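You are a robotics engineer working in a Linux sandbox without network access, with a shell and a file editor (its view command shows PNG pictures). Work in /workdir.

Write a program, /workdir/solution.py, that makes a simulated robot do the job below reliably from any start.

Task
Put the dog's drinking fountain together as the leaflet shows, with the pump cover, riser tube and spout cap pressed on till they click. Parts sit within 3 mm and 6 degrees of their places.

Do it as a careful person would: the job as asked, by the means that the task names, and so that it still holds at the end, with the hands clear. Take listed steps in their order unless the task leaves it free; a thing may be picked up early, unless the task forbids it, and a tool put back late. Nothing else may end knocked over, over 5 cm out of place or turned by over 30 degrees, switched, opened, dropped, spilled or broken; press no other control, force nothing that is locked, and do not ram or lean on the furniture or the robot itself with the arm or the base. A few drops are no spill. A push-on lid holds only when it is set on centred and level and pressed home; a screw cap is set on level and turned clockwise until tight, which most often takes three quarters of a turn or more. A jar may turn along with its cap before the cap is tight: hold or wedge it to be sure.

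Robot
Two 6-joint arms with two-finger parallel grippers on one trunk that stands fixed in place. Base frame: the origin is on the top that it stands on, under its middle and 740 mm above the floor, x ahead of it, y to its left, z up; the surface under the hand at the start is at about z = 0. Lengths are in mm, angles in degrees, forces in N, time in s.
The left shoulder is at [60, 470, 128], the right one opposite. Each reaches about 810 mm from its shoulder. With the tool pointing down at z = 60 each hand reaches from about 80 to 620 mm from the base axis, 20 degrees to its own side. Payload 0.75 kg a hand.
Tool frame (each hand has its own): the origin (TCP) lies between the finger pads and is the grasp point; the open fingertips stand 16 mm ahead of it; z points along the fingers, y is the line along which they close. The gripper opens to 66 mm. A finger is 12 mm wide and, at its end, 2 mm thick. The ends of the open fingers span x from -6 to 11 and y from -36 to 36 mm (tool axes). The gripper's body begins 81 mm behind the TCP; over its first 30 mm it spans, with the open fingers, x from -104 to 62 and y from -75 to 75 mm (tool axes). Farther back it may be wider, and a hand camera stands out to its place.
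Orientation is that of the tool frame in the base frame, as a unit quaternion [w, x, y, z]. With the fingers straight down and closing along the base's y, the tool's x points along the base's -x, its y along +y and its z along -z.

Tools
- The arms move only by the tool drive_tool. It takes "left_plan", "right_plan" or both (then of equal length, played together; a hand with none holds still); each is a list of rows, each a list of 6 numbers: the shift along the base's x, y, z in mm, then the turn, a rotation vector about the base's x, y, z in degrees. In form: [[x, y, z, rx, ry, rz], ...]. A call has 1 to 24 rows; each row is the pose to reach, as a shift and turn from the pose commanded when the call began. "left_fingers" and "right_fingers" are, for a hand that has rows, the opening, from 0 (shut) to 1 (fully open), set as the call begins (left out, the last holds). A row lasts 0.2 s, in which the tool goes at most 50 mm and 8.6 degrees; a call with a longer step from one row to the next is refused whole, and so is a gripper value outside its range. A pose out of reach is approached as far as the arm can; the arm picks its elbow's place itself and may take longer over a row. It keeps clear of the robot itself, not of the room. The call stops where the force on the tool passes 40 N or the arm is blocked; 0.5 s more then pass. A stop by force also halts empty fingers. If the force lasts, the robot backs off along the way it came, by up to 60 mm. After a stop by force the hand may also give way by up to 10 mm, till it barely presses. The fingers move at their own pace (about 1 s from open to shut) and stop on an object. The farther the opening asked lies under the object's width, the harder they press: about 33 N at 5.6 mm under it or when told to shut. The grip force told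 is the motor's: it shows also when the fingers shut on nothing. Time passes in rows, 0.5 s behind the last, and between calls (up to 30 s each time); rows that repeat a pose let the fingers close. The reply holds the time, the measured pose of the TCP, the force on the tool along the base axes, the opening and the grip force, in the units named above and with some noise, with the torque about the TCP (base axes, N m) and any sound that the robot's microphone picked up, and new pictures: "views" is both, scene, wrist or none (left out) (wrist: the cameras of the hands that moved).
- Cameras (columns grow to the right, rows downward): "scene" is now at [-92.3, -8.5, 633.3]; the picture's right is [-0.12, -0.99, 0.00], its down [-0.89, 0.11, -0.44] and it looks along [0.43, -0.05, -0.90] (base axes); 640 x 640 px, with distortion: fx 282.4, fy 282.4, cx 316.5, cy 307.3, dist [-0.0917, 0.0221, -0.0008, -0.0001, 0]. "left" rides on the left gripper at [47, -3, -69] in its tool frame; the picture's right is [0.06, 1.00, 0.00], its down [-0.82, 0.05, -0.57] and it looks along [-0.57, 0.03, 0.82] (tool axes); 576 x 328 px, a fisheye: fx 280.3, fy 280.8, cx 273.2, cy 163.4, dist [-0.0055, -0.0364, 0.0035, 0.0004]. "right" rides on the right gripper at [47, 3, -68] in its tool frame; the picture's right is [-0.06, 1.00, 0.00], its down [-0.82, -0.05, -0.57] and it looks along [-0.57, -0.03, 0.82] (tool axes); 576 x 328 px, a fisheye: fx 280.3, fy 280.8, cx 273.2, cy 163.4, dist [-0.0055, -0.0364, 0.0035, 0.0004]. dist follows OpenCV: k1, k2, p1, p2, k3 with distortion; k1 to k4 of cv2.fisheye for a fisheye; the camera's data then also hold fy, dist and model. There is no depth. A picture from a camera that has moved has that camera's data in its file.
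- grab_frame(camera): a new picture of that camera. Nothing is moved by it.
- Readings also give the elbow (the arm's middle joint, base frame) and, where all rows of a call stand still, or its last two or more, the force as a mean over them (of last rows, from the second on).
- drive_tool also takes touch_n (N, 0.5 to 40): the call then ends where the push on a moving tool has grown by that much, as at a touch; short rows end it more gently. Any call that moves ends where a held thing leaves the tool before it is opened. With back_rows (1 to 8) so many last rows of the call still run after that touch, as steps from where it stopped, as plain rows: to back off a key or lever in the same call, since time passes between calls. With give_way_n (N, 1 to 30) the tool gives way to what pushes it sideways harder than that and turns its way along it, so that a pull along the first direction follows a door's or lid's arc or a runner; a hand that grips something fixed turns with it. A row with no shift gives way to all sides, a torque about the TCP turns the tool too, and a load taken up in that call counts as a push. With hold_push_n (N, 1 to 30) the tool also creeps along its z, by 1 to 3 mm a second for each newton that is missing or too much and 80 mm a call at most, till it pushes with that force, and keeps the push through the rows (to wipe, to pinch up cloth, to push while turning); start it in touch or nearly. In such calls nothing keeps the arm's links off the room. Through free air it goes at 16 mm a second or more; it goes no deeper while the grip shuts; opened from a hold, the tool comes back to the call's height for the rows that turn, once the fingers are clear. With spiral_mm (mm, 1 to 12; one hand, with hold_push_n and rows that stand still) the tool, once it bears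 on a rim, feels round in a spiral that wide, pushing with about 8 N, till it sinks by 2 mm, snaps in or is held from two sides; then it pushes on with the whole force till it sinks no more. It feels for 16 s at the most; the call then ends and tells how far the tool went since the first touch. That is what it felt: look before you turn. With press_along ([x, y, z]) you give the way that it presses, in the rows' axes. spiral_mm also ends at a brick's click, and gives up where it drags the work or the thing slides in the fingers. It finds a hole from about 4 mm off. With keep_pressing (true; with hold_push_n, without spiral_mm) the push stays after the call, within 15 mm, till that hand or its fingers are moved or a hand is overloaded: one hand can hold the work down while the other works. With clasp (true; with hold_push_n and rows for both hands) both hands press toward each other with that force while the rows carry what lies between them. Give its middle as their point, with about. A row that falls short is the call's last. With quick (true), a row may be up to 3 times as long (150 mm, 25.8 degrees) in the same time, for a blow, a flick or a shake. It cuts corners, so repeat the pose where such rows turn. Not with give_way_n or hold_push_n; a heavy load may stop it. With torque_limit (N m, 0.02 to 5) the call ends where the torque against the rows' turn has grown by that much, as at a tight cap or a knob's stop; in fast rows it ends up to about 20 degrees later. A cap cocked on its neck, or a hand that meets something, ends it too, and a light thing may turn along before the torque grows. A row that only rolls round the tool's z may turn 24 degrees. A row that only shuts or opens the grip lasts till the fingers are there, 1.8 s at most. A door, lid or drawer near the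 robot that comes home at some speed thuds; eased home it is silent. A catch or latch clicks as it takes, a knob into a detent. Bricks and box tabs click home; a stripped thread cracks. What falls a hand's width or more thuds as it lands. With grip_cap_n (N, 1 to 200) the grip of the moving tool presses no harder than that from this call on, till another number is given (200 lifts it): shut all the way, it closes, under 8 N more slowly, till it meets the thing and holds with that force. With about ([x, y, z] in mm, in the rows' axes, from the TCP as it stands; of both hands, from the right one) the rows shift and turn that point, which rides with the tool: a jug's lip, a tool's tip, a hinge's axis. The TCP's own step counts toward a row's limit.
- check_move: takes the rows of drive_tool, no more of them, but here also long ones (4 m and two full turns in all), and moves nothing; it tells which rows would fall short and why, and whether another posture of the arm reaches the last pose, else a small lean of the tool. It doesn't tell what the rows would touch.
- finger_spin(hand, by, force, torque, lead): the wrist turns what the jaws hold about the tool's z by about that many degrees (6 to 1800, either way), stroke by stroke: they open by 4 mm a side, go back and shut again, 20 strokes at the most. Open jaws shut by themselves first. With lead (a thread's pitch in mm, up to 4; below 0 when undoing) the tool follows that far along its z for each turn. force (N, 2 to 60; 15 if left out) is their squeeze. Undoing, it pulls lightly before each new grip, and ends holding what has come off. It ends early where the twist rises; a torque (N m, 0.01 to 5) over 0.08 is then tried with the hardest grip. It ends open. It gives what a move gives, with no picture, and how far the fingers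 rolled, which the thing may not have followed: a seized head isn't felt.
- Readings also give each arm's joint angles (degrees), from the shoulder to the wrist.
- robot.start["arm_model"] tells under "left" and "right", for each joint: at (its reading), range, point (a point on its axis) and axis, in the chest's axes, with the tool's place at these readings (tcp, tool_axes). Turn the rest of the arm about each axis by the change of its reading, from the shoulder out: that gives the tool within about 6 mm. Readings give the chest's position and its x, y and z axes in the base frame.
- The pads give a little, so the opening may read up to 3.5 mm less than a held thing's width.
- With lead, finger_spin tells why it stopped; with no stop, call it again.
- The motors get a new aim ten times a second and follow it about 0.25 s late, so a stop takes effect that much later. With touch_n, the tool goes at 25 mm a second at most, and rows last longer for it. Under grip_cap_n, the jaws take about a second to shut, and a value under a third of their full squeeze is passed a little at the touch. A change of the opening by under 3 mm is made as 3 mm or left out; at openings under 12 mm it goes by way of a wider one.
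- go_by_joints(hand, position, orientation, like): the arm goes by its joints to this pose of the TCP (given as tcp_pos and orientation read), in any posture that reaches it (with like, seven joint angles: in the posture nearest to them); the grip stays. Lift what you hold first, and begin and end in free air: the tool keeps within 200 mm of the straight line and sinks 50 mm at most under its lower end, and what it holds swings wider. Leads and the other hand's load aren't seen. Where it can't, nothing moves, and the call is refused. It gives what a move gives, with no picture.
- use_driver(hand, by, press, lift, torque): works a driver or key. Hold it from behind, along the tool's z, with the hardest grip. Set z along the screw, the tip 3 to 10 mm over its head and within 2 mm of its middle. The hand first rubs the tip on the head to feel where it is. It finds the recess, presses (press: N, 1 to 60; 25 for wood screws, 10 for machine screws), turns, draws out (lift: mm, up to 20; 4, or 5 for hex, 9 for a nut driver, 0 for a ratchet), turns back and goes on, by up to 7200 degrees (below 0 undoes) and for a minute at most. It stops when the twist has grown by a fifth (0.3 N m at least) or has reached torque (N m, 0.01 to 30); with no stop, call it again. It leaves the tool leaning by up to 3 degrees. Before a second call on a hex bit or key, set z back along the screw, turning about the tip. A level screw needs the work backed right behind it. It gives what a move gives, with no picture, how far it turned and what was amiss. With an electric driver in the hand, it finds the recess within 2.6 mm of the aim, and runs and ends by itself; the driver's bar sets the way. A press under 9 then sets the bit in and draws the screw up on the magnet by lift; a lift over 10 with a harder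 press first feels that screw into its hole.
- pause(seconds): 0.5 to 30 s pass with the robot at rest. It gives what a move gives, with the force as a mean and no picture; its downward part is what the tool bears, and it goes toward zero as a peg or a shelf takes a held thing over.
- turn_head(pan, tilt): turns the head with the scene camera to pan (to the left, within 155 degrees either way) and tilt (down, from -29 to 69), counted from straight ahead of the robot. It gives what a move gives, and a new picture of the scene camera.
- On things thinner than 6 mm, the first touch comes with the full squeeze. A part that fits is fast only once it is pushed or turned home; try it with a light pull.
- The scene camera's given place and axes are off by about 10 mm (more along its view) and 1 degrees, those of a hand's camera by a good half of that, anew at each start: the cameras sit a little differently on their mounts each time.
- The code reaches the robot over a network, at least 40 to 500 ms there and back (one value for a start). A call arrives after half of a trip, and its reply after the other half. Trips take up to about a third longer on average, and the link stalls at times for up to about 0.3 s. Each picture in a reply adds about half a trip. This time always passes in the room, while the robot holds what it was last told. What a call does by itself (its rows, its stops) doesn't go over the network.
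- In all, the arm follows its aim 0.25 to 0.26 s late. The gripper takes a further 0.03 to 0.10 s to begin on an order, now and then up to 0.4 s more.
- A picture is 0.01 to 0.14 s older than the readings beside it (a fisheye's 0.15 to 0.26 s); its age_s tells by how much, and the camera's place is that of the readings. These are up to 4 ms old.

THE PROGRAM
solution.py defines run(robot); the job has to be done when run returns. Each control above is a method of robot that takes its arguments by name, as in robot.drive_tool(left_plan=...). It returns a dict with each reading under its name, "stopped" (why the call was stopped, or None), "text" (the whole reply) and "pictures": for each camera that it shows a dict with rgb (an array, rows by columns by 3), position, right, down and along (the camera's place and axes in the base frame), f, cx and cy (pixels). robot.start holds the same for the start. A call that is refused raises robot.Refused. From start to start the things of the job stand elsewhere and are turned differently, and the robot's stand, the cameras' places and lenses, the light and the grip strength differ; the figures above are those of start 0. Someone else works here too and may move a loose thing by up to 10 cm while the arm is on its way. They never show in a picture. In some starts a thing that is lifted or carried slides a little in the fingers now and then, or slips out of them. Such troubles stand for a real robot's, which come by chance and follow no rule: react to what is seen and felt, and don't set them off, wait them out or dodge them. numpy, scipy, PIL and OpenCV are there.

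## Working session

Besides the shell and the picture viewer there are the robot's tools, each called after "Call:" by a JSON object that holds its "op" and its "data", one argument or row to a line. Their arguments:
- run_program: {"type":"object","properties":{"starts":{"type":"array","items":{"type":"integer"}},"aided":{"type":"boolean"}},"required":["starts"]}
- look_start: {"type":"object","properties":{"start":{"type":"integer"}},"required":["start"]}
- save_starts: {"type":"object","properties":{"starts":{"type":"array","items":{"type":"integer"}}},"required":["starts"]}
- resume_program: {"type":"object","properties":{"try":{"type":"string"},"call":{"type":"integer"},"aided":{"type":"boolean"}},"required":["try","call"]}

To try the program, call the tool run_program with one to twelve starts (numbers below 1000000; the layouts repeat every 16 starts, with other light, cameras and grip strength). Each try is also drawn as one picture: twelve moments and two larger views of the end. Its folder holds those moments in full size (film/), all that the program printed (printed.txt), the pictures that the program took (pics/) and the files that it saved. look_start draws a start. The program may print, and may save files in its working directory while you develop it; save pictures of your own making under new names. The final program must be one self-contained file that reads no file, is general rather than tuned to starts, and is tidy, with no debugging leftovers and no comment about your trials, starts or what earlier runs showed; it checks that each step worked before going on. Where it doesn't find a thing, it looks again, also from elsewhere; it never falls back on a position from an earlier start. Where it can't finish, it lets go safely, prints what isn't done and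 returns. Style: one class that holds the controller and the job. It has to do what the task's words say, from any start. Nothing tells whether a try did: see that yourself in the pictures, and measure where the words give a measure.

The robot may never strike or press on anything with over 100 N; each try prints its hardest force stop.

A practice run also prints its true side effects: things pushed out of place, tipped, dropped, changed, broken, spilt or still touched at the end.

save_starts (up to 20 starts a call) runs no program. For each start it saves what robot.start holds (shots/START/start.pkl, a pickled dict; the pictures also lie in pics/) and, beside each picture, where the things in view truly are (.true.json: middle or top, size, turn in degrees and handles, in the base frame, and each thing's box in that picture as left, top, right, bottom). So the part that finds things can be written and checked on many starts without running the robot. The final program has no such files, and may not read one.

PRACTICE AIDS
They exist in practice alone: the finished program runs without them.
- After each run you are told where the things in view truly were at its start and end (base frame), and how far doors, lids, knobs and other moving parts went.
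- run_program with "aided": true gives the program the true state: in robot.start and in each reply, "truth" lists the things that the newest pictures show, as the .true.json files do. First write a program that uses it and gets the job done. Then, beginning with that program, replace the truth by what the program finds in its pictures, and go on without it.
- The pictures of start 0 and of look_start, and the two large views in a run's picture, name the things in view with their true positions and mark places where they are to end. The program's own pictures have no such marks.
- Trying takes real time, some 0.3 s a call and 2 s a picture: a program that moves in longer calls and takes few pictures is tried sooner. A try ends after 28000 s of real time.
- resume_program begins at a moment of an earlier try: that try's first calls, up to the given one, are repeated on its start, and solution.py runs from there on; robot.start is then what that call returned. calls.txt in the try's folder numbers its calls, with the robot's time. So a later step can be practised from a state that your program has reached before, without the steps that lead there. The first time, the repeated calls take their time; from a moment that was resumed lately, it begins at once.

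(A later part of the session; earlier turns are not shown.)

```bash
cd /workdir; cat src/c_vision.py src/d_map.py
```

```text
# ----------------------------------------------------------------------------- pictures

# Corners of a shut finger in the tool frame: the near edge's root and tip, the tip's
# inner corners, the far edge's root; then further points of its bulk.
FINGER = np.array([(16.8, 22.1, -30), (7.2, 3.1, 16), (7.2, -0.14, 16), (-2.15, -0.14, 16),
                   (-19.1, 4.6, -30), (-36, 6, -70), (20, 36, -42), (22, 46, -58)])


def project(lens, points):
    """The pixels of points given in the camera's frame."""
    x, y, z = np.moveaxis(points, -1, 0)
    k = lens["dist"]
    if lens["model"] == "fisheye":
        radius = np.hypot(x, y) + 1e-9
        angle = np.minimum(np.arctan2(radius, z), 1.45)
        a2 = angle * angle
        gain = angle * (1 + a2 * (k[0] + a2 * (k[1] + a2 * (k[2] + a2 * k[3])))) / radius
        x, y = x * gain, y * gain
    else:
        z = np.maximum(z, 0.5 * np.hypot(x, y) + 1e-9)
        x, y = x / z, y / z
        r2 = x * x + y * y
        gain = 1 + r2 * (k[0] + r2 * (k[1] + r2 * k[4]))
        x, y = (x * gain + 2 * k[2] * x * y + k[3] * (r2 + 2 * x * x),
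                y * gain + 2 * k[3] * x * y + k[2] * (r2 + 2 * y * y))
    return np.stack([lens["f"] * x + lens["cx"], lens["fy"] * y + lens["cy"]], -1)


def sample(image, pixels):
    """The values of an image at pixels (..., 2); zero outside it."""
    grid = pixels.reshape(-1, pixels.shape[-2], 2).astype(np.float32)
    values = cv2.remap(image, grid, None, cv2.INTER_LINEAR)
    return values.reshape(pixels.shape[:-1] + image.shape[2:])


def tone_of(rgb):
    """A picture smoothed and with its shadows lifted, for finding edges."""
    return cv2.GaussianBlur(16 * np.sqrt(rgb.astype(np.float32) + 4), (0, 0), 0.8)


def colours_of(rgb, view):
    """A mask for each colour of the kit; greys are judged against the wood near them."""
    smooth = cv2.GaussianBlur(rgb.astype(np.float32), (0, 0), 0.9)
    warm = np.log((smooth[..., 0] + 8) / (smooth[..., 1] + 8))
    cool = np.log((smooth[..., 2] + 8) / (smooth[..., 1] + 8))
    light = smooth.max(2)
    wood = (view > 0) & (warm > 0.08) & (warm < 0.33) & (cool < -0.16) & (cool > -0.45)
    usual = np.median(light[wood if wood.sum() > 500 else view > 0])
    nearby = [cv2.blur((values * wood).astype(np.float32), (61, 61)) for values in (light, 1)]
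    light = light / ((nearby[0] + 0.08 * usual) / (nearby[1] + 0.08))
    plain = (np.abs(warm + 0.04) < 0.17) & (np.abs(cool - 0.04) < 0.17) & (cool - warm > -0.17)
    masks = {"blue": (warm < -0.25) & (cool > 0.12),
             "green": (warm < -0.13) & (warm + cool < -0.3) & (cool < -0.08),
             "yellow": (cool < -0.48) & (warm > -0.08) & (warm < 0.3),
             "red": (warm > 0.5) & (cool > -0.33),
             "orange": (warm > 0.36) & (cool < -0.48),
             "white": plain & (light > 1.25),
             "grey": plain & (light > 0.42) & (light < 2.0),
             "black": plain & (light < 0.6)}
    return {name: 255 * mask.astype(np.uint8) for name, mask in masks.items()}


def normals_at(lens, points, tangents):
    """The pixels of points on curves, and the curves' normals in the picture."""
    pixels = project(lens, points)
    along = unit(project(lens, points + 0.1 * tangents) - pixels)
    return pixels, along[:, ::-1] * [-1, 1]


def nearest_edges(tone, pixels, normals, reach, rising=False):
    """How far along its normal each pixel's most likely edge lies, and how strong it is."""
    steps = np.arange(-reach - 1, reach + 1.01, 0.5)
    line = pixels[:, None] + normals[:, None] * steps[:, None]
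    side = (normals[:, ::-1] * [-1.5, 1.5])[:, None]
    values = sum(sample(tone, line + k * side) for k in (-1, 0, 1)) / 3
    change = values[:, 3:-1] - values[:, 1:-3]
    slope = np.maximum(change.sum(2), 0) / 1.7 if rising else np.linalg.norm(change, axis=2)
    steps = steps[3:-3]
    before, here, after = slope[:, :-2], slope[:, 1:-1], slope[:, 2:]
    peak = (here >= before) & (here > after) & (here > 3)
    merit = peak * np.sqrt(here) * np.exp(-0.5 * (steps / (0.6 * reach)) ** 2)
    best = np.arange(len(pixels)), merit.argmax(1)
    bend = np.minimum(before[best] - 2 * here[best] + after[best], -1e-6)
    offset = steps[best[1]] + np.clip(0.25 * (before[best] - after[best]) / bend, -0.5, 0.5)
    return offset, here[best] * peak[best]


def finger_edges(opening):
    """Points and tangents of the outline of both fingers, in the tool frame."""
    points, tangents = [], []
    for side in (1, -1):
        corners = (FINGER + [0, opening / 2, 0]) * [1, side, 1]
        for i, shares in ((0, np.linspace(0.1, 0.97, 30)), (2, np.linspace(0.2, 0.8, 8)),
                          (3, np.linspace(0.04, 0.8, 30))):
            edge = corners[i + 1] - corners[i]
            points.append(corners[i] + shares[:, None] * edge)
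            tangents.append(np.tile(side * unit(edge), (len(shares), 1)))
    return np.vstack(points), np.vstack(tangents)


def fit_mount(lens, tone, mount, opening):
    """Where a hand's camera sits on the tool, from the outline of the dark fingers."""
    points, tangents = finger_edges(opening)

    def seen_from(change):
        position, rotation = compose(mount, (change[:3], turn(change[3:])))
        return normals_at(lens, (points - position) @ rotation, tangents @ rotation)

    across = np.stack(np.meshgrid(*[np.arange(-12.0, 12.1)] * 2, [0.0]), -1).reshape(-1, 1, 3)
    normals, grey, best = seen_from(np.zeros(6))[1], tone.max(2), (-np.inf, None)
    for depth in range(-24, 25, 3):
        shifts = across + [0, 0, depth]
        pixels = project(lens, (points - mount[0]) @ mount[1] - shifts)
        contrast = sample(grey, pixels + 4 * normals) - sample(grey, pixels - 4 * normals)
        merit = np.clip(contrast, -40, 40).mean(1)
        if merit.max() > best[0]:
            best = merit.max(), shifts[merit.argmax(), 0]
    change, spread = np.r_[best[1], 0, 0, 0], np.array([4, 4, 8, 0.5, 0.5, 0.5])
    for reach in (8, 6, 4, 3, 2, 2, 2):
        pixels, normals = seen_from(change)
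        offset, strength = nearest_edges(tone, pixels, normals, reach, rising=True)
        slopes = np.stack([((seen_from(change + 0.01 * step)[0] - pixels) * normals).sum(1) * 100
                           for step in np.eye(6)], 1)
        weight = 2 * np.minimum(strength / 10, 1) / (1 + (3 * offset / reach) ** 2)
        change = change + np.linalg.solve((slopes.T * weight) @ slopes + np.diag(spread ** -2),
                                          (slopes.T * weight) @ offset - change / spread ** 2)
    return compose(mount, (change[:3], turn(change[3:])))


def open_view(lens, shape, mount, opening):
    """A mask of the pixels that show the room: inside the lens and clear of the fingers."""
    mask = np.zeros(shape[:2], np.uint8)
    if mount is None:
        mask[4:-4, 4:-4] = 1
        return mask
    cv2.circle(mask, (shape[1] // 2, shape[0] // 2), round(0.475 * shape[1]), 1, -1)
    for side in (1, -1):
        corners = ((FINGER + [0, opening / 2, 0]) * [1, side, 1] - mount[0]) @ mount[1]
        flat = corners[:, :2] / np.maximum(corners[:, 2:], 5)
        hull = cv2.convexHull(flat.astype(np.float32))[:, 0]
        ring = np.vstack([np.linspace(a, b, 24) for a, b in zip(hull, np.roll(hull, -1, 0))])
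        cv2.fillPoly(mask, [project(lens, np.c_[ring, np.ones(len(ring))]).round().astype(int)], 0)
    return cv2.erode(mask, np.ones((7, 7), np.uint8), borderValue=0)


def hidden(profile, points, eye):
    """Which points a solid of revolution hides from an eye; all in the solid's frame."""
    rays = eye - points
    rise = np.where(np.abs(rays[:, 2:]) < 1e-3, 1e-3, rays[:, 2:])
    r0, z0 = profile.T
    dr, dz = (np.roll(profile, -1, 0) - profile).T
    t0, t1 = (z0 - points[:, 2:]) / rise, dz / rise
    x0, y0 = points[:, :1] + t0 * rays[:, :1], points[:, 1:2] + t0 * rays[:, 1:2]
    x1, y1 = t1 * rays[:, :1], t1 * rays[:, 1:2]
    a, b, c = x1 * x1 + y1 * y1 - dr * dr, x0 * x1 + y0 * y1 - r0 * dr, x0 * x0 + y0 * y0 - r0 * r0
    a = np.where(np.abs(a) < 1e-9, 1e-9, a)
    square = b * b - a * c
    share = (-b + np.sqrt(np.maximum(square, 0)) * [[[1]], [[-1]]]) / a
    t = t0 + share * t1
    clear = 0.6 / np.linalg.norm(rays, axis=1, keepdims=True)
    return ((square > 0) & (share >= 0) & (share <= 1) & (t > clear) & (t < 1)).any((0, 2))


def outline(part, eye):
    """Points and tangents of the creases and silhouettes that an eye sees, in the part's frame."""
    profile, towards = part.profile, np.arctan2(eye[1], eye[0])
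    spacing = max(np.linalg.norm(eye) / 110, part.radius / 30)
    points, tangents = [], []
    for radius, height in profile[part.creases]:
        count = max(12, int(2 * np.pi * radius / spacing))
        angles = towards + np.arange(count) * 2 * np.pi / count
        cos, sin = np.cos(angles), np.sin(angles)
        points.append(np.c_[radius * cos, radius * sin, np.full(count, height)])
        tangents.append(np.c_[-sin, cos, np.zeros(count)])
    for start, (dr, dz) in zip(profile, np.roll(profile, -1, 0) - profile):
        if dz < 3.5:
            continue
        cosine = (start[0] - dr / dz * (start[1] - eye[2])) / (np.hypot(eye[0], eye[1]) + 1e-6)
        if abs(cosine) < 0.98:
            count = max(2, int(dz / spacing))
            radius, height = (start + np.outer((np.arange(count) + 0.5) / count, (dr, dz))).T
            for angle in towards + np.arccos(cosine) * np.array([1, -1]):
                cos, sin = np.cos(angle), np.sin(angle)
                points.append(np.c_[radius * cos, radius * sin, height])
                tangents.append(np.tile(unit(np.array([dr * cos, dr * sin, dz])), (count, 1)))
    points, tangents = np.vstack(points), np.vstack(tangents)
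    seen = ~hidden(profile, points, eye)
    return points[seen], tangents[seen]


def in_view(shot, points, screens):
    """Which points (camera frame) a picture shows, past the (part, pose) pairs in screens."""
    seen = sample(shot.open, project(shot.lens, points)) > 0
    for part, (position, rotation) in screens:
        if seen.any():
            seen[seen] = ~hidden(part.profile, (points[seen] - position) @ rotation,
                                 -position @ rotation)
    return seen


def visible_outline(shot, part, pose, screens):
    """The outline that a picture shows (camera frame), and its share of the whole outline."""
    position, rotation = pose
    points, tangents = outline(part, -position @ rotation)
    points, tangents = points @ rotation.T + position, tangents @ rotation.T
    seen = in_view(shot, points, screens)
    return points[seen], tangents[seen], seen.mean()


def colour_share(shot, part, pose, screens):
    """How much of what a picture shows of a part's core has the part's colour."""
    radius, bottom, top = part.core
    ring = spin(2, np.arange(0, 360, 15))[:, :, 0] * radius
    points = np.vstack([ring * size + height * UP for size in (0.7, 1) for height in (bottom, top)])
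    points = points @ pose[1].T + pose[0]
    points = points[in_view(shot, points, screens)]
    if len(points) < 8:
        return 0.0
    return np.mean(sample(shot.colours[part.colour], project(shot.lens, points)) > 127)


def search_outline(shot, part, pose, screens, reach):
    """The pose, shifted across the view by up to reach, at which the outline meets most edges."""
    middle = pose[0] + pose[1][:, 2] * part.height / 2
    distance = np.linalg.norm(middle)
    across = unit(np.cross(middle, [0, 1, 0]))
    axes = np.array([across, np.cross(unit(middle), across), unit(middle)])
    step = max(1.3 * distance / shot.lens["f"], reach / 14)
    steps = np.arange(-round(reach / step), round(reach / step) + 1) * step
    depth_step = step * distance / max(part.radius, part.height / 2)
    depths = np.arange(-int(reach / depth_step), int(reach / depth_step) + 1) * depth_step
    shifts = np.stack(np.meshgrid(steps, steps, depths), -1).reshape(-1, 3) @ axes
    points, tangents, _ = visible_outline(shot, part, pose, screens)
    if len(points) < 12:
        return pose
    pick = slice(None, None, len(points) // 120 + 1)
    points, normals = points[pick], normals_at(shot.lens, points[pick], tangents[pick])[1]
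    pixels = project(shot.lens, (points + shifts[:, None]).astype(np.float32))
    width = max(1.0, 0.7 * step * shot.lens["f"] / distance) * normals
    tone = tone_for(shot, part, pose)
    contrast = np.linalg.norm(sample(tone, pixels + width) - sample(tone, pixels - width), axis=2)
    merit = (np.sqrt(np.minimum(contrast, 60)) * sample(shot.open, pixels)).mean(1)
    merit *= 1 - 0.1 * np.minimum((shifts ** 2).sum(1) / reach ** 2, 2)
    return pose[0] + shifts[merit.argmax()], pose[1]


def tone_for(shot, part, pose):
    """The picture in which to look for a part's edges; the impeller's vanes are filled in."""
    if part is not IMPELLER:
        return shot.tone
    head = pose[0] + 25 * pose[1][:, 2]
    size = 26 * shot.lens["f"] / np.linalg.norm(head)
    red = np.argwhere(shot.colours["red"] > 0)[:, ::-1]
    red = red[np.linalg.norm(red - project(shot.lens, head), axis=1) < size]
    if len(red) < 20:
        return shot.tone
    rgb = shot.rgb.copy()
    cv2.fillConvexPoly(rgb, cv2.convexHull(red.astype(np.int32)), (190, 20, 20))
    return tone_of(rgb)


def pose_change(start, end):
    """From one pose of a round part to another: the shift, and the lean about start's x and y."""
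    axis = np.einsum("...ij,...i->...j", start[1], end[1][..., 2])
    return np.concatenate([end[0] - start[0], np.degrees(axis[..., 1::-1] * [-1, 1])], -1)


def changed(pose, change):
    """The pose of a round part after such a change."""
    return pose[0] + change[:3], pose[1] @ turn([change[3], change[4], 0])


def fit_outline(shot, part, pose, screens, trust, reaches=(5, 4, 3, 2.5, 2, 2)):
    """Fit a part's outline to a picture's edges, from a pose in the camera's frame.

    trust is the inverse covariance (5 x 5) of that pose.  The result holds the fitted pose,
    how well the edges bear it out, and what the edges alone say (offset, root).
    """
    guess, tone = pose, tone_for(shot, part, pose)
    for reach in reaches:
        points, tangents, share = visible_outline(shot, part, pose, screens)
        if len(points) < 12:
            return None
        pixels, normals = normals_at(shot.lens, points, tangents)
        offset, strength = nearest_edges(tone, pixels, normals, reach)
        moves = [np.broadcast_to(axis, points.shape) for axis in np.eye(3)]
        moves += [np.radians(np.cross(pose[1][:, i], points - pose[0])) for i in (0, 1)]
        slopes = ((project(shot.lens, points + 0.01 * np.array(moves)) - pixels) * normals).sum(2).T * 100
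        change, pull = np.zeros(5), trust @ pose_change(pose, guess)
        for scale in (reach / 2, reach / 3, reach / 4):
            miss = offset - slopes @ change
            weight = 2 * np.minimum(strength / 12, 1) ** 2 / (1 + (miss / scale) ** 2)
            normal, push = (slopes.T * weight) @ slopes, (slopes.T * weight) @ offset
< truncated lines 294-311 >
...), -1)
# Where the right hand looks at the table from: x, y, z, yaw, tilt.  The left hand mirrors it.
SURVEY = [(300, -300, 230, 60, 10), (430, -270, 230, 90, 0), (330, -240, 200, 100, -10),
          (140, -250, 220, 80, 0), (200, -300, 230, -10, 0), (260, -420, 230, 10, 0)]
PARKING = (250, -470, 220, 0, 0)
TILTS = np.array([0.0, 5, 10, 15, 20, 25, 30, 35, 42, 50, -5, -10, -15, -20, -30])
RELAY_COST = 4.0


def lift_off(part):
    """How far above its grip the open hand is clear of a part and has a good view of it."""
    return max(part.height - part.grip_height + 18, 40)


def station(hand, x, y, z, yaw, tilt):
    side = 1 if hand == "right" else -1
    return np.array([x, side * y, z], float), facing(side * yaw, tilt)


def given_pose(picture):
    left, _, right = np.linalg.svd(np.c_[picture["right"], picture["down"], picture["along"]])
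    return np.array(picture["position"], float), left @ right


def new_thing(part, position, seated=False):
    """A part at rest.  Its place is refined by every sighting until it is moved."""
    position = np.array(position, float)
    return SimpleNamespace(part=part, position=position, expected=position.copy(), seated=seated,
                           spread=np.array([40, 40, 2.0 if seated else 0.05]))


class Mishap(Exception):
    """Something did not go as planned."""


class FountainJob:
    """The controller and the job."""

    def __init__(self, robot):
        self.robot = robot
        self.reply, self.readings = robot.start, dict(robot.start)
        self.errors = {camera: np.zeros(20) for camera in HANDS + ("scene",)}
        self.mount = {hand: relative(self.read_pose(hand), given_pose(robot.start["pictures"][hand]))
                      for hand in HANDS}
        self.command = {hand: self.joints(hand) for hand in HANDS}
        self.load, self.parked = dict.fromkeys(HANDS), dict.fromkeys(HANDS, False)
        self.things, self.sightings, self.leaflet = [], [], None
        self.pockets, self.clicked = None, False

    # ---- readings and pictures

    def read_pose(self, hand):
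        w, x, y, z = self.readings[hand + "_orientation"]
        return (np.array(self.readings[hand + "_tcp_pos"], float),
                Rotation.from_quat([x, y, z, w]).as_matrix())

    def joints(self, hand):
        return joints_for(hand, self.read_pose(hand))

    def tool(self, hand):
        return true_tool_pose(hand, self.joints(hand), self.errors[hand])

    def opening(self, hand):
        return self.readings[hand + "_opening"]

    def push(self, hand):
        return self.readings[hand + "_force"][2]

    def shot(self, camera, reply):
        """A reply's picture with all that is needed to place and search it."""
        lens = reply["pictures"][camera]
        shot = SimpleNamespace(camera=camera, lens=lens, rgb=lens["rgb"], tone=tone_of(lens["rgb"]))
        if camera == "scene":
            position, rotation = given_pose(lens)
            shot.state, shot.opening = np.r_[position, rotation.ravel()], None
        else:
            shot.state, shot.opening = self.joints(camera), self.opening(camera)
        shot.open = open_view(lens, shot.rgb.shape, self.mount.get(camera), shot.opening)
        shot.colours = colours_of(shot.rgb, shot.open)
        return shot

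    def camera_poses(self, camera, states, errors):
        if camera == "scene":
            given = states[..., :3], states[..., 3:].reshape(states.shape[:-1] + (3, 3))
            return compose(given, (errors[14:17], turn(errors[17:])))
        return compose(true_tool_pose(camera, states, errors), self.mount[camera])

    def eye(self, shot):
        return self.camera_poses(shot.camera, shot.state, self.errors[shot.camera])

    # ---- the map of the table

    def calibrate(self):
        """Fit the errors of arms and cameras, and the places of the things, to all sightings."""
        things = list({id(seen.thing): seen.thing for seen in self.sightings}.values())
        column = {id(thing): 60 + 3 * i for i, thing in enumerate(things)}
        spread = np.concatenate([ARM_SPREAD, ARM_SPREAD, HEAD_SPREAD] + [t.spread for t in things])
        for tolerance in (400, 100, 12, 12, 12):
            now = np.concatenate(list(self.errors.values()) + [t.position - t.expected for t in things])
            normal, push = np.diag(spread ** -2), -now / spread ** 2
            for i, camera in enumerate(self.errors):
                group = [seen for seen in self.sightings if seen.camera == camera]
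                for seen, miss, slopes in zip(group, *self.misses(camera, group)):
                    first = column[id(seen.thing)]
                    index = np.r_[20 * i:20 * i + 20, first:first + 3]
                    weighted = slopes.T / (1 + miss @ miss / tolerance)
                    normal[np.ix_(index, index)] += weighted @ slopes
                    push[index] -= weighted @ miss
            change = np.linalg.solve(normal, push)
            for camera, step in zip(self.errors, change[:60].reshape(3, 20)):
                self.errors[camera] = self.errors[camera] + step
            for thing, step in zip(things, change[60:].reshape(-1, 3)):
                thing.position = thing.position + step

    def misses(self, camera, group):
        """How far one camera's sightings lie from the map, in their spreads, and the slopes."""
        if not group:
            return [], []
        states, places, positions, rotations, roots, offsets = map(np.array, zip(
            *[(s.state, s.thing.position, *s.fit.pose, s.fit.root, s.fit.offset) for s in group]))

        def miss(change):
            eyes, axes = self.camera_poses(camera, states, self.errors[camera] + change[:20])
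            poses = np.einsum("nji,nj->ni", axes, places + change[20:] - eyes), axes.swapaxes(1, 2)
            return np.einsum("nij,nj->ni", roots, pose_change((positions, rotations), poses) - offsets)

        now = miss(np.zeros(23))
        return now, np.stack([(miss(1e-3 * step) - now) * 1e3 for step in np.eye(23)], -1)

    def screens(self, shot, ignoring=None):
        """The things that may hide others in a picture, posed in its camera's frame."""
        eye = self.eye(shot)
        poses = [(t.part, relative(eye, upright(t.position))) for t in self.things if t is not ignoring]
        load = self.load.get(shot.camera)
        if load is not None and load is not ignoring:
            poses.append((load.part, relative(self.mount[shot.camera], load.pose)))
        return poses

    def evidence(self, shots, part):
        """For each cell of the table, how much the pictures look as if the part stood there."""
        radius, bottom, top = part.core
        span = int((radius + 22) / CELL)
        distance = CELL * np.hypot(*np.mgrid[-span:span + 1, -span:span + 1])
        kernels = [distance <= radius, (distance > radius + 10) & (distance <= radius + 22)]
        kernels = [(kernel / kernel.sum()).astype(np.float32) for kernel in kernels]
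        coloured, visible = np.zeros((2,) + TABLE.shape[:2], np.float32)
        for shot in shots:
            position, rotation = self.eye(shot)
            for height in (bottom, top):
                cells = np.dstack([TABLE, np.full(TABLE.shape[:2], height)])
                pixels = project(shot.lens, ((cells - position) @ rotation).astype(np.float32))
                weight = sample(shot.open, pixels) * self.unscreened(position, cells, part)
                coloured += weight * (sample(shot.colours[part.colour], pixels) > 127)
                visible += weight
        core, ring = [cv2.filter2D(coloured, -1, kernel) / (cv2.filter2D(visible, -1, kernel) + 0.3)
                      for kernel in kernels]
        return (core - ring) * self.standing_room(TABLE, part, 0.6)

    def unscreened(self, eye, points, part):
        """Which points are not hidden behind the basin or the leaflet."""
        rays, clear = eye - points, np.ones(points.shape[:-1], bool)
        for basin in self.find_all(BASIN) if part is not BASIN else []:
            offset = basin.position[:2] - points[..., :2]
            share = np.clip((offset * rays[..., :2]).sum(-1) / ((rays[..., :2] ** 2).sum(-1) + 1e-6),
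                            0, (BASIN.height - points[..., 2]) / rays[..., 2])
            clear &= np.linalg.norm(offset - share[..., None] * rays[..., :2], axis=-1) > BASIN.radius
        if self.leaflet is not None:
            for share in np.linspace(0.0, 0.7, 8):
                clear &= self.leaflet_distance(points + share * rays) > 0
        return clear

    def leaflet_distance(self, points):
        x, y, z = np.moveaxis((points - self.leaflet[0]) @ self.leaflet[1], -1, 0)
        slope = np.radians(LEAFLET_LEAN)
        return np.maximum.reduce([z * np.sin(slope) - x * np.cos(slope), x - LEAFLET_DEPTH,
                                  np.abs(y) - LEAFLET_WIDTH / 2, z - LEAFLET_HEIGHT])

    def standing_room(self, places, part, share=1.0, margin=0.0):
        """At which places (x, y) the part would stand clear of everything that is known."""
        room = share * part.radius + margin
        free = (np.abs(places[..., 0] - 340) < 370) & (np.abs(places[..., 1]) < 540 + 0.6 * part.radius)
        discs = [column[:3] for column in COLUMNS]
        discs += [(*t.position[:2], t.part.radius) for t in self.things]
        for x, y, radius in discs:
            free &= np.hypot(places[..., 0] - x, places[..., 1] - y) > radius + room
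        if self.leaflet is not None:
            free &= self.leaflet_distance(np.insert(places, 2, 0, axis=-1)) > room
        return free

    def candidates(self, shots, part, count):
        """The likeliest places of a part on the table, with their evidence."""
        evidence, found = self.evidence(shots, part), []
        while len(found) < count and evidence.max() > 0.1:
            place = TABLE[np.unravel_index(evidence.argmax(), evidence.shape)]
            found.append((np.r_[place, 0.0], evidence.max()))
            evidence[np.linalg.norm(TABLE - place, axis=2) < part.radius + 20] = 0
        return found

    def sight(self, shot, thing, reach=5.0, doubt=0.7, guess=None):
        """Measure a thing in a picture, within reach of its place and doubt of being upright."""
        eye, screens = self.eye(shot), self.screens(shot, thing)
        pose = relative(eye, upright(thing.position if guess is None else guess))
        if visible_outline(shot, thing.part, pose, screens)[2] < 0.3:
            return None
        pose = search_outline(shot, thing.part, pose, screens, reach)
        spread = np.diag([reach ** 2] * 3 + [doubt ** 2] * 2)
        spread[:3, :3] -= np.outer(eye[1][2], eye[1][2]) * max(reach ** 2 - (3 * doubt) ** 2, 0)
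        fit = fit_outline(shot, thing.part, pose, screens, np.linalg.inv(spread),
                          (8, 6, 5, 4, 3, 2.5, 2, 2) if doubt > 2 else (4, 3, 2.5, 2, 2))
        if fit is None or fit.support < 0.5:
            return None
        fit.colour = colour_share(shot, thing.part, fit.pose, screens)
        return SimpleNamespace(camera=shot.camera, state=shot.state, thing=thing, fit=fit,
                               position=compose(eye, fit.pose)[0])

    def find_all(self, part):
        return [thing for thing in self.things if thing.part is part]

    def forget(self, thing):
        self.things = [other for other in self.things if other is not thing]

    def discover(self, shots, part):
        """Put the best supported place of a part on the map.  Tell whether there was one."""
        best = 0.0, None, []
        for place, evidence in self.candidates(shots, part, 4):
            thing = new_thing(part, place)
            seen = [s for s in (self.sight(shot, thing, 12.0) for shot in shots) if s]
            if seen:
                thing.position = np.median([s.position for s in seen], 0) * [1, 1, 0]
                seen = [s for s in seen if np.linalg.norm(s.position - thing.position) < 6]
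                merit = evidence * sum(s.fit.support - 0.4 for s in seen)
                best = max(best, (merit, thing, seen), key=lambda entry: entry[0])
        if best[1] is not None:
            self.things.append(best[1])
            self.sightings += best[2]
        return best[1] is not None

    def find_leaflet(self, shots):
        """Place the leaflet by its pale margin: roughly in the last picture, finely in all."""
        slope = np.array([np.tan(np.radians(LEAFLET_LEAN)), 0, 1])
        inside = [(0, y, 0) + 5 * slope for y in np.linspace(-200, 200, 21)]
        outside = [(-7, y, 0) for y in np.linspace(-200, 200, 21)]
        for side in (-1, 1):
            for height in np.linspace(10, 130, 8):
                inside.append((0, side * (LEAFLET_WIDTH / 2 - 5), 0) + height * slope)
                outside.append((0, side * (LEAFLET_WIDTH / 2 + 7), 0) + height * slope)
        middle = np.array([540.0, 0, 0])
        for group, reach, step in ((shots[-1:], (160, 400), 4), (shots, (20, 20), 2)):
            shifts = np.meshgrid(*[np.arange(-r, r + 1, step) for r in reach], [0])
            places, best = middle + np.stack(shifts, -1).reshape(-1, 1, 3), -np.inf
            for yaw in np.arange(-12, 13, step / 2):
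                merit, points = 0, places + np.vstack([inside, outside]) @ spin(2, yaw).T
                for shot in group:
                    position, rotation = self.eye(shot)
                    pixels = project(shot.lens, (points - position) @ rotation)
                    pale, dark = np.split(sample(shot.tone[..., 2].copy(), pixels), 2, 1)
                    shown = np.multiply(*np.split(sample(shot.open, pixels), 2, 1))
                    merit = merit + (np.clip(pale - dark, -30, 60) * shown).sum(1)
                if merit.max() > best:
                    best, middle = merit.max(), places[merit.argmax(), 0]
                    self.leaflet = middle, spin(2, yaw)

    def build_map(self, shots):
        """Calibrate on the big parts, each picture searched by itself; then find the rest."""
        for hand in HANDS:
            own = [shot for shot in shots if shot.camera == hand]
            self.mount[hand] = fit_mount(own[0].lens, np.mean([shot.tone for shot in own], 0),
                                         self.mount[hand], own[-1].opening)
            for shot in own:
                shot.open = open_view(shot.lens, shot.rgb.shape, self.mount[hand], shot.opening)
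        for part in (BASIN, TRAY, LID):
            for place, _ in self.candidates(shots, part, 1):
                self.things.append(new_thing(part, place))
        for reach, doubt in ((45.0, 4.0), (20.0, 2.1), (6.0, 1.0)):
            seen = (self.sight(shot, thing, reach, doubt) for shot in shots for thing in self.things)
            self.sightings = [s for s in seen if s]
            self.calibrate()
        self.find_leaflet(shots)
        for part in (CAP, IMPELLER, FOAM, FILTER, FILTER, RISER, COVER, PUMP):
            self.discover(shots, part)
        self.calibrate()
```

```bash
cd /workdir; cat src/e_motion.py
```

```text
    # ---- moving

    def joints_to(self, hand, pose):
        """The joint readings at which the fingers truly have this pose."""
        joints = wanted = joints_for(hand, pose)
        for _ in range(5):
            joints = joints + wanted - joints_for(hand, true_tool_pose(hand, joints, self.errors[hand]))
        return joints

    def drive(self, hand, commands, **options):
        """Command joint angles, row by row.  Tell whether all rows were played."""
        path = [self.command[hand]]
        for joints in commands:
            start, end = tool_pose(hand, path[-1]), tool_pose(hand, joints)
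            length = max(np.linalg.norm(end[0] - start[0]) / 44,
                         np.linalg.norm(turn_between(start[1], end[1])) / 7.2)
            path += list(np.linspace(path[-1], joints, int(length) + 2)[1:])
        for first in range(1, len(path), 18):
            start = tool_pose(hand, self.command[hand])
            positions, rotations = tool_pose(hand, np.array(path[first:first + 18]))
            rows = np.c_[positions - start[0], turn_between(start[1], rotations)]
            self.reply = self.robot.drive_tool(**{hand + "_plan": rows.tolist()}, **options)
            self.readings.update(self.reply)
            self.clicked |= any(sound in str(self.reply.get("heard")) for sound in ("snap", "click"))
            if self.reply["stopped"] or any("out of reach" in key for key in self.reply):
                self.command[hand] = self.joints(hand)
                return False
            self.command[hand] = path[first:first + 18][-1]
        return True

    def lead(self, hand):
        """How far each joint's command is ahead of it, as far as friction can explain that."""
        return np.clip(self.command[hand] - self.joints(hand), -PLAY, PLAY)

    def follow(self, hand, path):
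        """Go along joint readings in free air, each command ahead by what friction takes."""
        before, lead, commands = self.joints(hand), self.lead(hand), []
        for joints in path:
            way = np.sign(joints - before) * (np.abs(joints - before) > 0.08 * PLAY + 0.02)
            lead = np.where(way != 0, way * np.maximum(way * lead, 0.6 * PLAY), lead)
            commands.append(joints + lead)
            before = joints
        done = self.drive(hand, commands + commands[-1:])
        self.command[hand] = self.joints(hand) + self.lead(hand)
        return done

    def shares(self, start, end, pace):
        """How far along a move each row lies, eased at both ends."""
        length = max(np.linalg.norm(end[0] - start[0]) / pace,
                     np.linalg.norm(turn_between(start[1], end[1])) * 6 / pace)
        even = np.linspace(0, 1, int(1.3 * length) + 2)[1:]
        return 0.4 * even + 0.6 * (1 - np.cos(np.pi * even)) / 2

    def line(self, hand, pose, pace=30.0):
        """Move the fingers straight to a pose, by at most pace a row."""
        start = self.tool(hand)
        shares = self.shares(start, pose, pace)[:, None]
        poses = (start[0] + shares * (pose[0] - start[0]),
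                 turn(shares * turn_between(start[1], pose[1])) @ start[1])
        return self.follow(hand, self.joints_to(hand, poses))

    def swing(self, hand, pose):
        """Move to a pose with all joints turning evenly."""
        start, end = self.joints(hand), self.joints_to(hand, pose)
        pace = 40.0 if self.load[hand] is None else 28.0
        count = int(1.3 * max(np.abs(end - start).max() * 6,
                              np.linalg.norm(pose[0] - self.tool(hand)[0]) * 1.1) / pace) + 2
        even = np.linspace(0, 1, count)[1:, None]
        return self.follow(hand, start + (0.4 * even + 0.3 * (1 - np.cos(np.pi * even))) * (end - start))

    def miss(self, hand, pose, point):
        """How far a point that rides with the tool lies from where a pose puts it."""
        return compose(self.tool(hand), upright(point))[0] - compose(pose, upright(point))[0]

    def slopes(self, hand, point):
        """How a point that rides with the tool shifts, and the tool turns, with each joint (6 x 6)."""
        nudged = self.joints(hand) + 0.01 * np.vstack([np.zeros(6), np.eye(6)])
        places, rotations = compose(true_tool_pose(hand, nudged, self.errors[hand]), upright(point))
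        return 100 * np.c_[places[1:] - places[0], turn_between(rotations[0], rotations[1:])].T

    def steer(self, hand, point, shift, turning=(0, 0, 0)):
        """The change of command for a small shift; while the shoulder sticks, the others stand in."""
        slopes, others = self.slopes(hand, point), [0, 2, 3, 4, 5]
        change = np.linalg.solve(slopes, np.r_[shift, turning])
        if abs(self.lead(hand)[1] + change[1]) < 0.9 * PLAY[1]:
            slopes[3:] *= 0.5
            change[others] += np.linalg.lstsq(slopes[:, others], slopes[:, 1] * change[1], rcond=None)[0]
        return change

    def nudge(self, hand, pose, point, drop, slack=0.0):
        """Take one step down, steering back what a point is off sideways by more than slack."""
        miss = self.miss(hand, pose, point)
        aside = np.hypot(miss[0], miss[1])
        shift = np.r_[-miss[:2] * np.clip(0.8 * (aside - slack), 0, 3) / (aside + 1e-6), -drop]
        turning = 0.25 * turn_between(self.tool(hand)[1], pose[1])
        done = self.drive(hand, [self.command[hand] + self.steer(hand, point, shift, turning)])
        self.note("step", hand, self.miss(hand, pose, point), self.push(hand), drop)
        return done

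    def descend(self, hand, pose, point, height, slack=0.0):
        """Creep down until a point that rides with the tool is this high above a pose.

        Every step goes down, so that friction keeps each joint on one side of its play.
        Tell whether it got there.
        """
        lowest, stalled = np.inf, 0.0
        while (above := self.miss(hand, pose, point)[2]) > height + 0.8:
            if above < lowest - 1:
                lowest, stalled = above, 0.0
            drop = np.clip(0.65 * (above - height), 1.5, 5.0)
            if self.push(hand) > 15 or stalled > (4 if self.push(hand) > 7.5 else 14):
                return False
            if not self.nudge(hand, pose, point, drop, slack):
                return False
            stalled += drop
        return True

    def wiggle(self, hand, point):
        """Circle a little, keeping the push, so that a part slides off a chamfer."""
        circle = spin(2, np.arange(0, 450, 45))[:, :, 0] * 2.5
        self.drive(hand, [self.command[hand] + self.steer(hand, point, shift) for shift in circle]
                   + [self.command[hand]])

    def press(self, hand, point):
        """Push a point that rides with the tool straight down, ever harder, until there is a click."""
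        joints, start, slopes = self.joints(hand), self.tool(hand), self.slopes(hand, point)
        force, back = 8.0, np.zeros(6)
        while not self.clicked and force < 45:
            done = self.drive(hand, [joints - force * np.degrees(slopes[2]) / 1000 / STIFFNESS + back] * 2)
            miss = self.miss(hand, start, point)
            self.note("press", force, miss, turn_between(start[1], self.tool(hand)[1]))
            if not done or miss[2] < -4.5:
                break
            back -= np.linalg.solve(slopes, np.r_[1.5 * miss[:2], np.zeros(4)])
            force += 4 if self.push(hand) < 28 else 2
        self.relax(hand)

    def relax(self, hand):
        """Stop pushing on whatever the hand has met."""
        self.drive(hand, [self.joints(hand)] * 2)

    def set_fingers(self, hand, opening):
        opening = min(opening, 66.0)
        rows = 2 + int(min(abs(opening - self.opening(hand)), 60) / 20)
        self.drive(hand, [self.command[hand]] * rows, **{hand + "_fingers": opening / 66})

    def look(self, hand):
        self.drive(hand, [self.command[hand]], views="wrist")
        return self.shot(hand, self.reply)

    def overview(self, pan=0.0, tilt=57.0):
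        return self.shot("scene", self.robot.turn_head(pan=pan, tilt=tilt))

    # ---- planning

    def clearance(self, hand, joints, opening, load=None, over=None):
        """The least gap between arm and surroundings at each of these joint readings (n, 6).

        Things that stand under the place `over` are left out, except for the basin's wall.
        """
        position, rotation = true_tool_pose(hand, joints, self.errors[hand])
        points = hand_points(opening)
        if load is not None:
            rim = spin(2, np.arange(0, 360, 15))[:, :, 0] * load.part.radius
            points = np.vstack([points, np.vstack([rim, rim / 2]) @ load.pose[1].T + load.pose[0]])
        points = position[:, None] + points @ rotation.swapaxes(1, 2)
        wrist = position - HAND * rotation[..., 2]
        elbow = SHOULDER[hand] + UPPER_ARM * (
            spin(2, joints[:, 0]) @ spin(1, joints[:, 1] + ELBOW_KINK - 90))[..., 0]
        forearm = wrist[:, None] + (elbow - wrist)[:, None] * np.linspace(0.15, 1, 6)[:, None]
        bulk = np.r_[np.zeros(points.shape[1]), np.full(6, 42.0)]
        points = np.concatenate([points, forearm], 1)
        rings = [(x, y, -1e3, radius + 5, top) for x, y, radius, top in COLUMNS]
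        for thing in self.things:
            x, y, z = thing.position
            if thing.part is BASIN:
                rings += [(x, y, 99, BASIN.radius, BASIN.height), (x, y, 88, BASIN.radius, 75)]
            elif over is None or np.hypot(x - over[0], y - over[1]) > thing.part.radius:
                rings.append((x, y, -1e3, thing.part.radius, z + thing.part.height))
        gap = np.full(points.shape[:2], np.inf) if self.leaflet is None else self.leaflet_distance(points) - 8
        for x, y, inner, outer, top in rings:
            radius = np.hypot(points[..., 0] - x, points[..., 1] - y)
            aside, above = np.maximum(radius - outer, inner - radius), points[..., 2] - top
            gap = np.minimum(gap, np.where((aside > 0) & (above > 0), np.hypot(aside, above),
                                           np.maximum(aside, above)))
        return (gap - bulk).min(1)

    def route(self, hand, start, goal, opening, load):
        """The lowest way from above one pose to above another: its clearance and its corners."""
        def gaps(origins, ends):
            path = np.linspace(origins, ends, 28, axis=-2)
            return self.clearance(hand, path.reshape(-1, 6), opening, load).reshape(-1, 28).min(1)

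        best = -np.inf, None
        for height in np.arange(85.0 + (16.0 if load is None else load.pose[0][2]), 290, 15):
            corners = [self.highest(hand, pose, height) for pose in (start, goal)]
            first, last = [self.joints_to(hand, pose) for pose in corners]
            gap = gaps(first, last)[0]
            if gap > best[0] + 2:
                best = gap, corners
            if gap > 22:
                return best
        corners = [self.highest(hand, pose, 230) for pose in (start, goal)]
        first, last = [self.joints_to(hand, pose) for pose in corners]
        random = np.random.default_rng(0)
        positions, rotations = true_tool_pose(hand, first + random.random((300, 1)) * (last - first),
                                              self.errors[hand])
        positions = np.c_[positions[:, :2] + random.normal(0, 110, (300, 2)), random.uniform(130, 290, 300)]
        rotations = spin(2, random.normal(0, 30, 300)) @ rotations
        vias = self.joints_to(hand, (positions, rotations))
        length = np.linalg.norm(vias - first, axis=1) + np.linalg.norm(vias - last, axis=1)
        for i in np.argsort(length):
            if within_range(vias[i]) and best[0] <= 22:
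                gap = gaps(np.array([first, last]), vias[i]).min()
                if gap > best[0] + 1:
                    best = gap, [corners[0], (positions[i], rotations[i]), corners[1]]
        return best

    def highest(self, hand, pose, height):
        """The pose raised to this height, or as far towards it as the arm reaches."""
        lifts = np.linspace(0, max(height - pose[0][2], 0), 24)
        poses = pose[0] + np.outer(lifts, UP), np.tile(pose[1], (24, 1, 1))
        reached = np.logical_and.accumulate(within_range(self.joints_to(hand, poses)))
        return raised(pose, lifts[max(reached.sum() - 1, 0)])

    def travel(self, hand, pose):
        """Go up, across and down to a pose."""
        other = HANDS[hand == "left"]
        if not self.parked[other]:
            self.parked[other] = True
            self.go_over(other, station(other, *PARKING))
        self.parked[hand] = False
        self.go_over(hand, pose)

    def go_over(self, hand, pose):
        if np.hypot(*(pose[0] - self.tool(hand)[0])[:2]) < 12 and \
                np.linalg.norm(turn_between(pose[1], self.tool(hand)[1])) < 12:
            self.line(hand, raised(self.tool(hand), pose[0][2] + 8 - self.tool(hand)[0][2]), 15)
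            self.line(hand, pose, 10)
            return
        gap, corners = self.route(hand, self.tool(hand), pose, self.opening(hand), self.load[hand])
        if gap < 4:
            raise Mishap(f"the {hand} hand has no clear way")
        done = corners[0][0][2] < self.tool(hand)[0][2] + 3 or self.line(hand, corners[0])
        for corner in corners[1:]:
            done = done and self.swing(hand, corner)
        if not (done and self.line(hand, pose)):
            raise Mishap(f"the {hand} hand was stopped on its way")

    def stances(self, hand, part, place, lift):
        """For each tilt of TILTS, the cost of the best way to hold a part at a place, and its yaw."""
        turns, tilts = [grid.ravel() for grid in np.meshgrid(np.arange(-160.0, 161, 10), TILTS)]
        yaws = bearing(hand, place) + turns
        pose = grip_pose(part, place, yaws, tilts)
        joints = self.joints_to(hand, pose)
        usable = within_range(joints) & within_range(self.joints_to(hand, raised(pose, lift)))
        gap = np.full(len(yaws), -1.0)
        if usable.any():
            gap[usable] = self.clearance(hand, joints[usable], min(part.width + 24, 66), over=place)
        cost = np.where(gap > 5, np.maximum(22 - gap, 0) ** 2 / 25 + (turns / 70) ** 2, np.inf)
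        cost = cost.reshape(len(TILTS), -1)
        return cost.min(1), yaws.reshape(cost.shape)[np.arange(len(TILTS)), cost.argmin(1)]

    def carry_plan(self, part, source, target, hands, most_tilt, lift):
        """The cheapest way to take a part from one place to another in one hand."""
        best = SimpleNamespace(cost=np.inf)
        for hand in hands:
            pick_cost, pick_yaw = self.stances(hand, part, source, lift_off(part))
            put_cost, put_yaw = self.stances(hand, part, target, lift)
            cost = np.where(np.abs(TILTS) <= most_tilt, pick_cost + put_cost + np.abs(TILTS) / 6, np.inf)
            i = cost.argmin()
            if cost[i] < best.cost:
                best = SimpleNamespace(cost=cost[i], hand=hand, tilt=TILTS[i], pick_yaw=pick_yaw[i],
                                       put_yaw=put_yaw[i], target=target, relay=False)
        return best

    def plan(self, thing, step, seat):
        """How to bring a thing to its seat: directly, or first to a handier spot on the table."""
        part = thing.part
        lift = max(BASIN.height - step.seat, step.depth) + 14
        best = self.carry_plan(part, thing.position, seat, HANDS, step.tilt, lift)
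        if best.cost < RELAY_COST:
            return best
        places = TABLE[::4, ::4].reshape(-1, 2)
        self.forget(thing)
        places = np.insert(places[self.standing_room(places, part, margin=14)], 2, 0, axis=1)
        roomy = sum(self.standing_room(places[:, :2], part, margin=margin) for margin in (25, 40, 55, 70))
        self.things.append(thing)
        far = np.array([np.linalg.norm(places - SHOULDER[hand], axis=1) for hand in HANDS])
        nearest = np.argmin([np.linalg.norm(thing.position - SHOULDER[hand]) for hand in HANDS])
        rank = (np.maximum(far[[nearest, 1]] - 470, 0).sum(0) / 15 - 1.5 * roomy
                + np.linalg.norm(places - thing.position, axis=1) / 150)
        for _ in range(8):
            spot = places[rank.argmin()]
            rank[np.linalg.norm(places - spot, axis=1) < 35] = np.inf
            first = self.carry_plan(part, thing.position, spot, HANDS, 50, lift_off(part))
            self.forget(thing)
            first.cost += RELAY_COST + self.carry_plan(part, spot, seat, HANDS, step.tilt, lift).cost
            self.things.append(thing)
            if first.cost < best.cost:
                best, first.relay = first, True
        if not np.isfinite(best.cost):
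            raise Mishap(f"no hand can take the {part.name} to its place")
        return best
```

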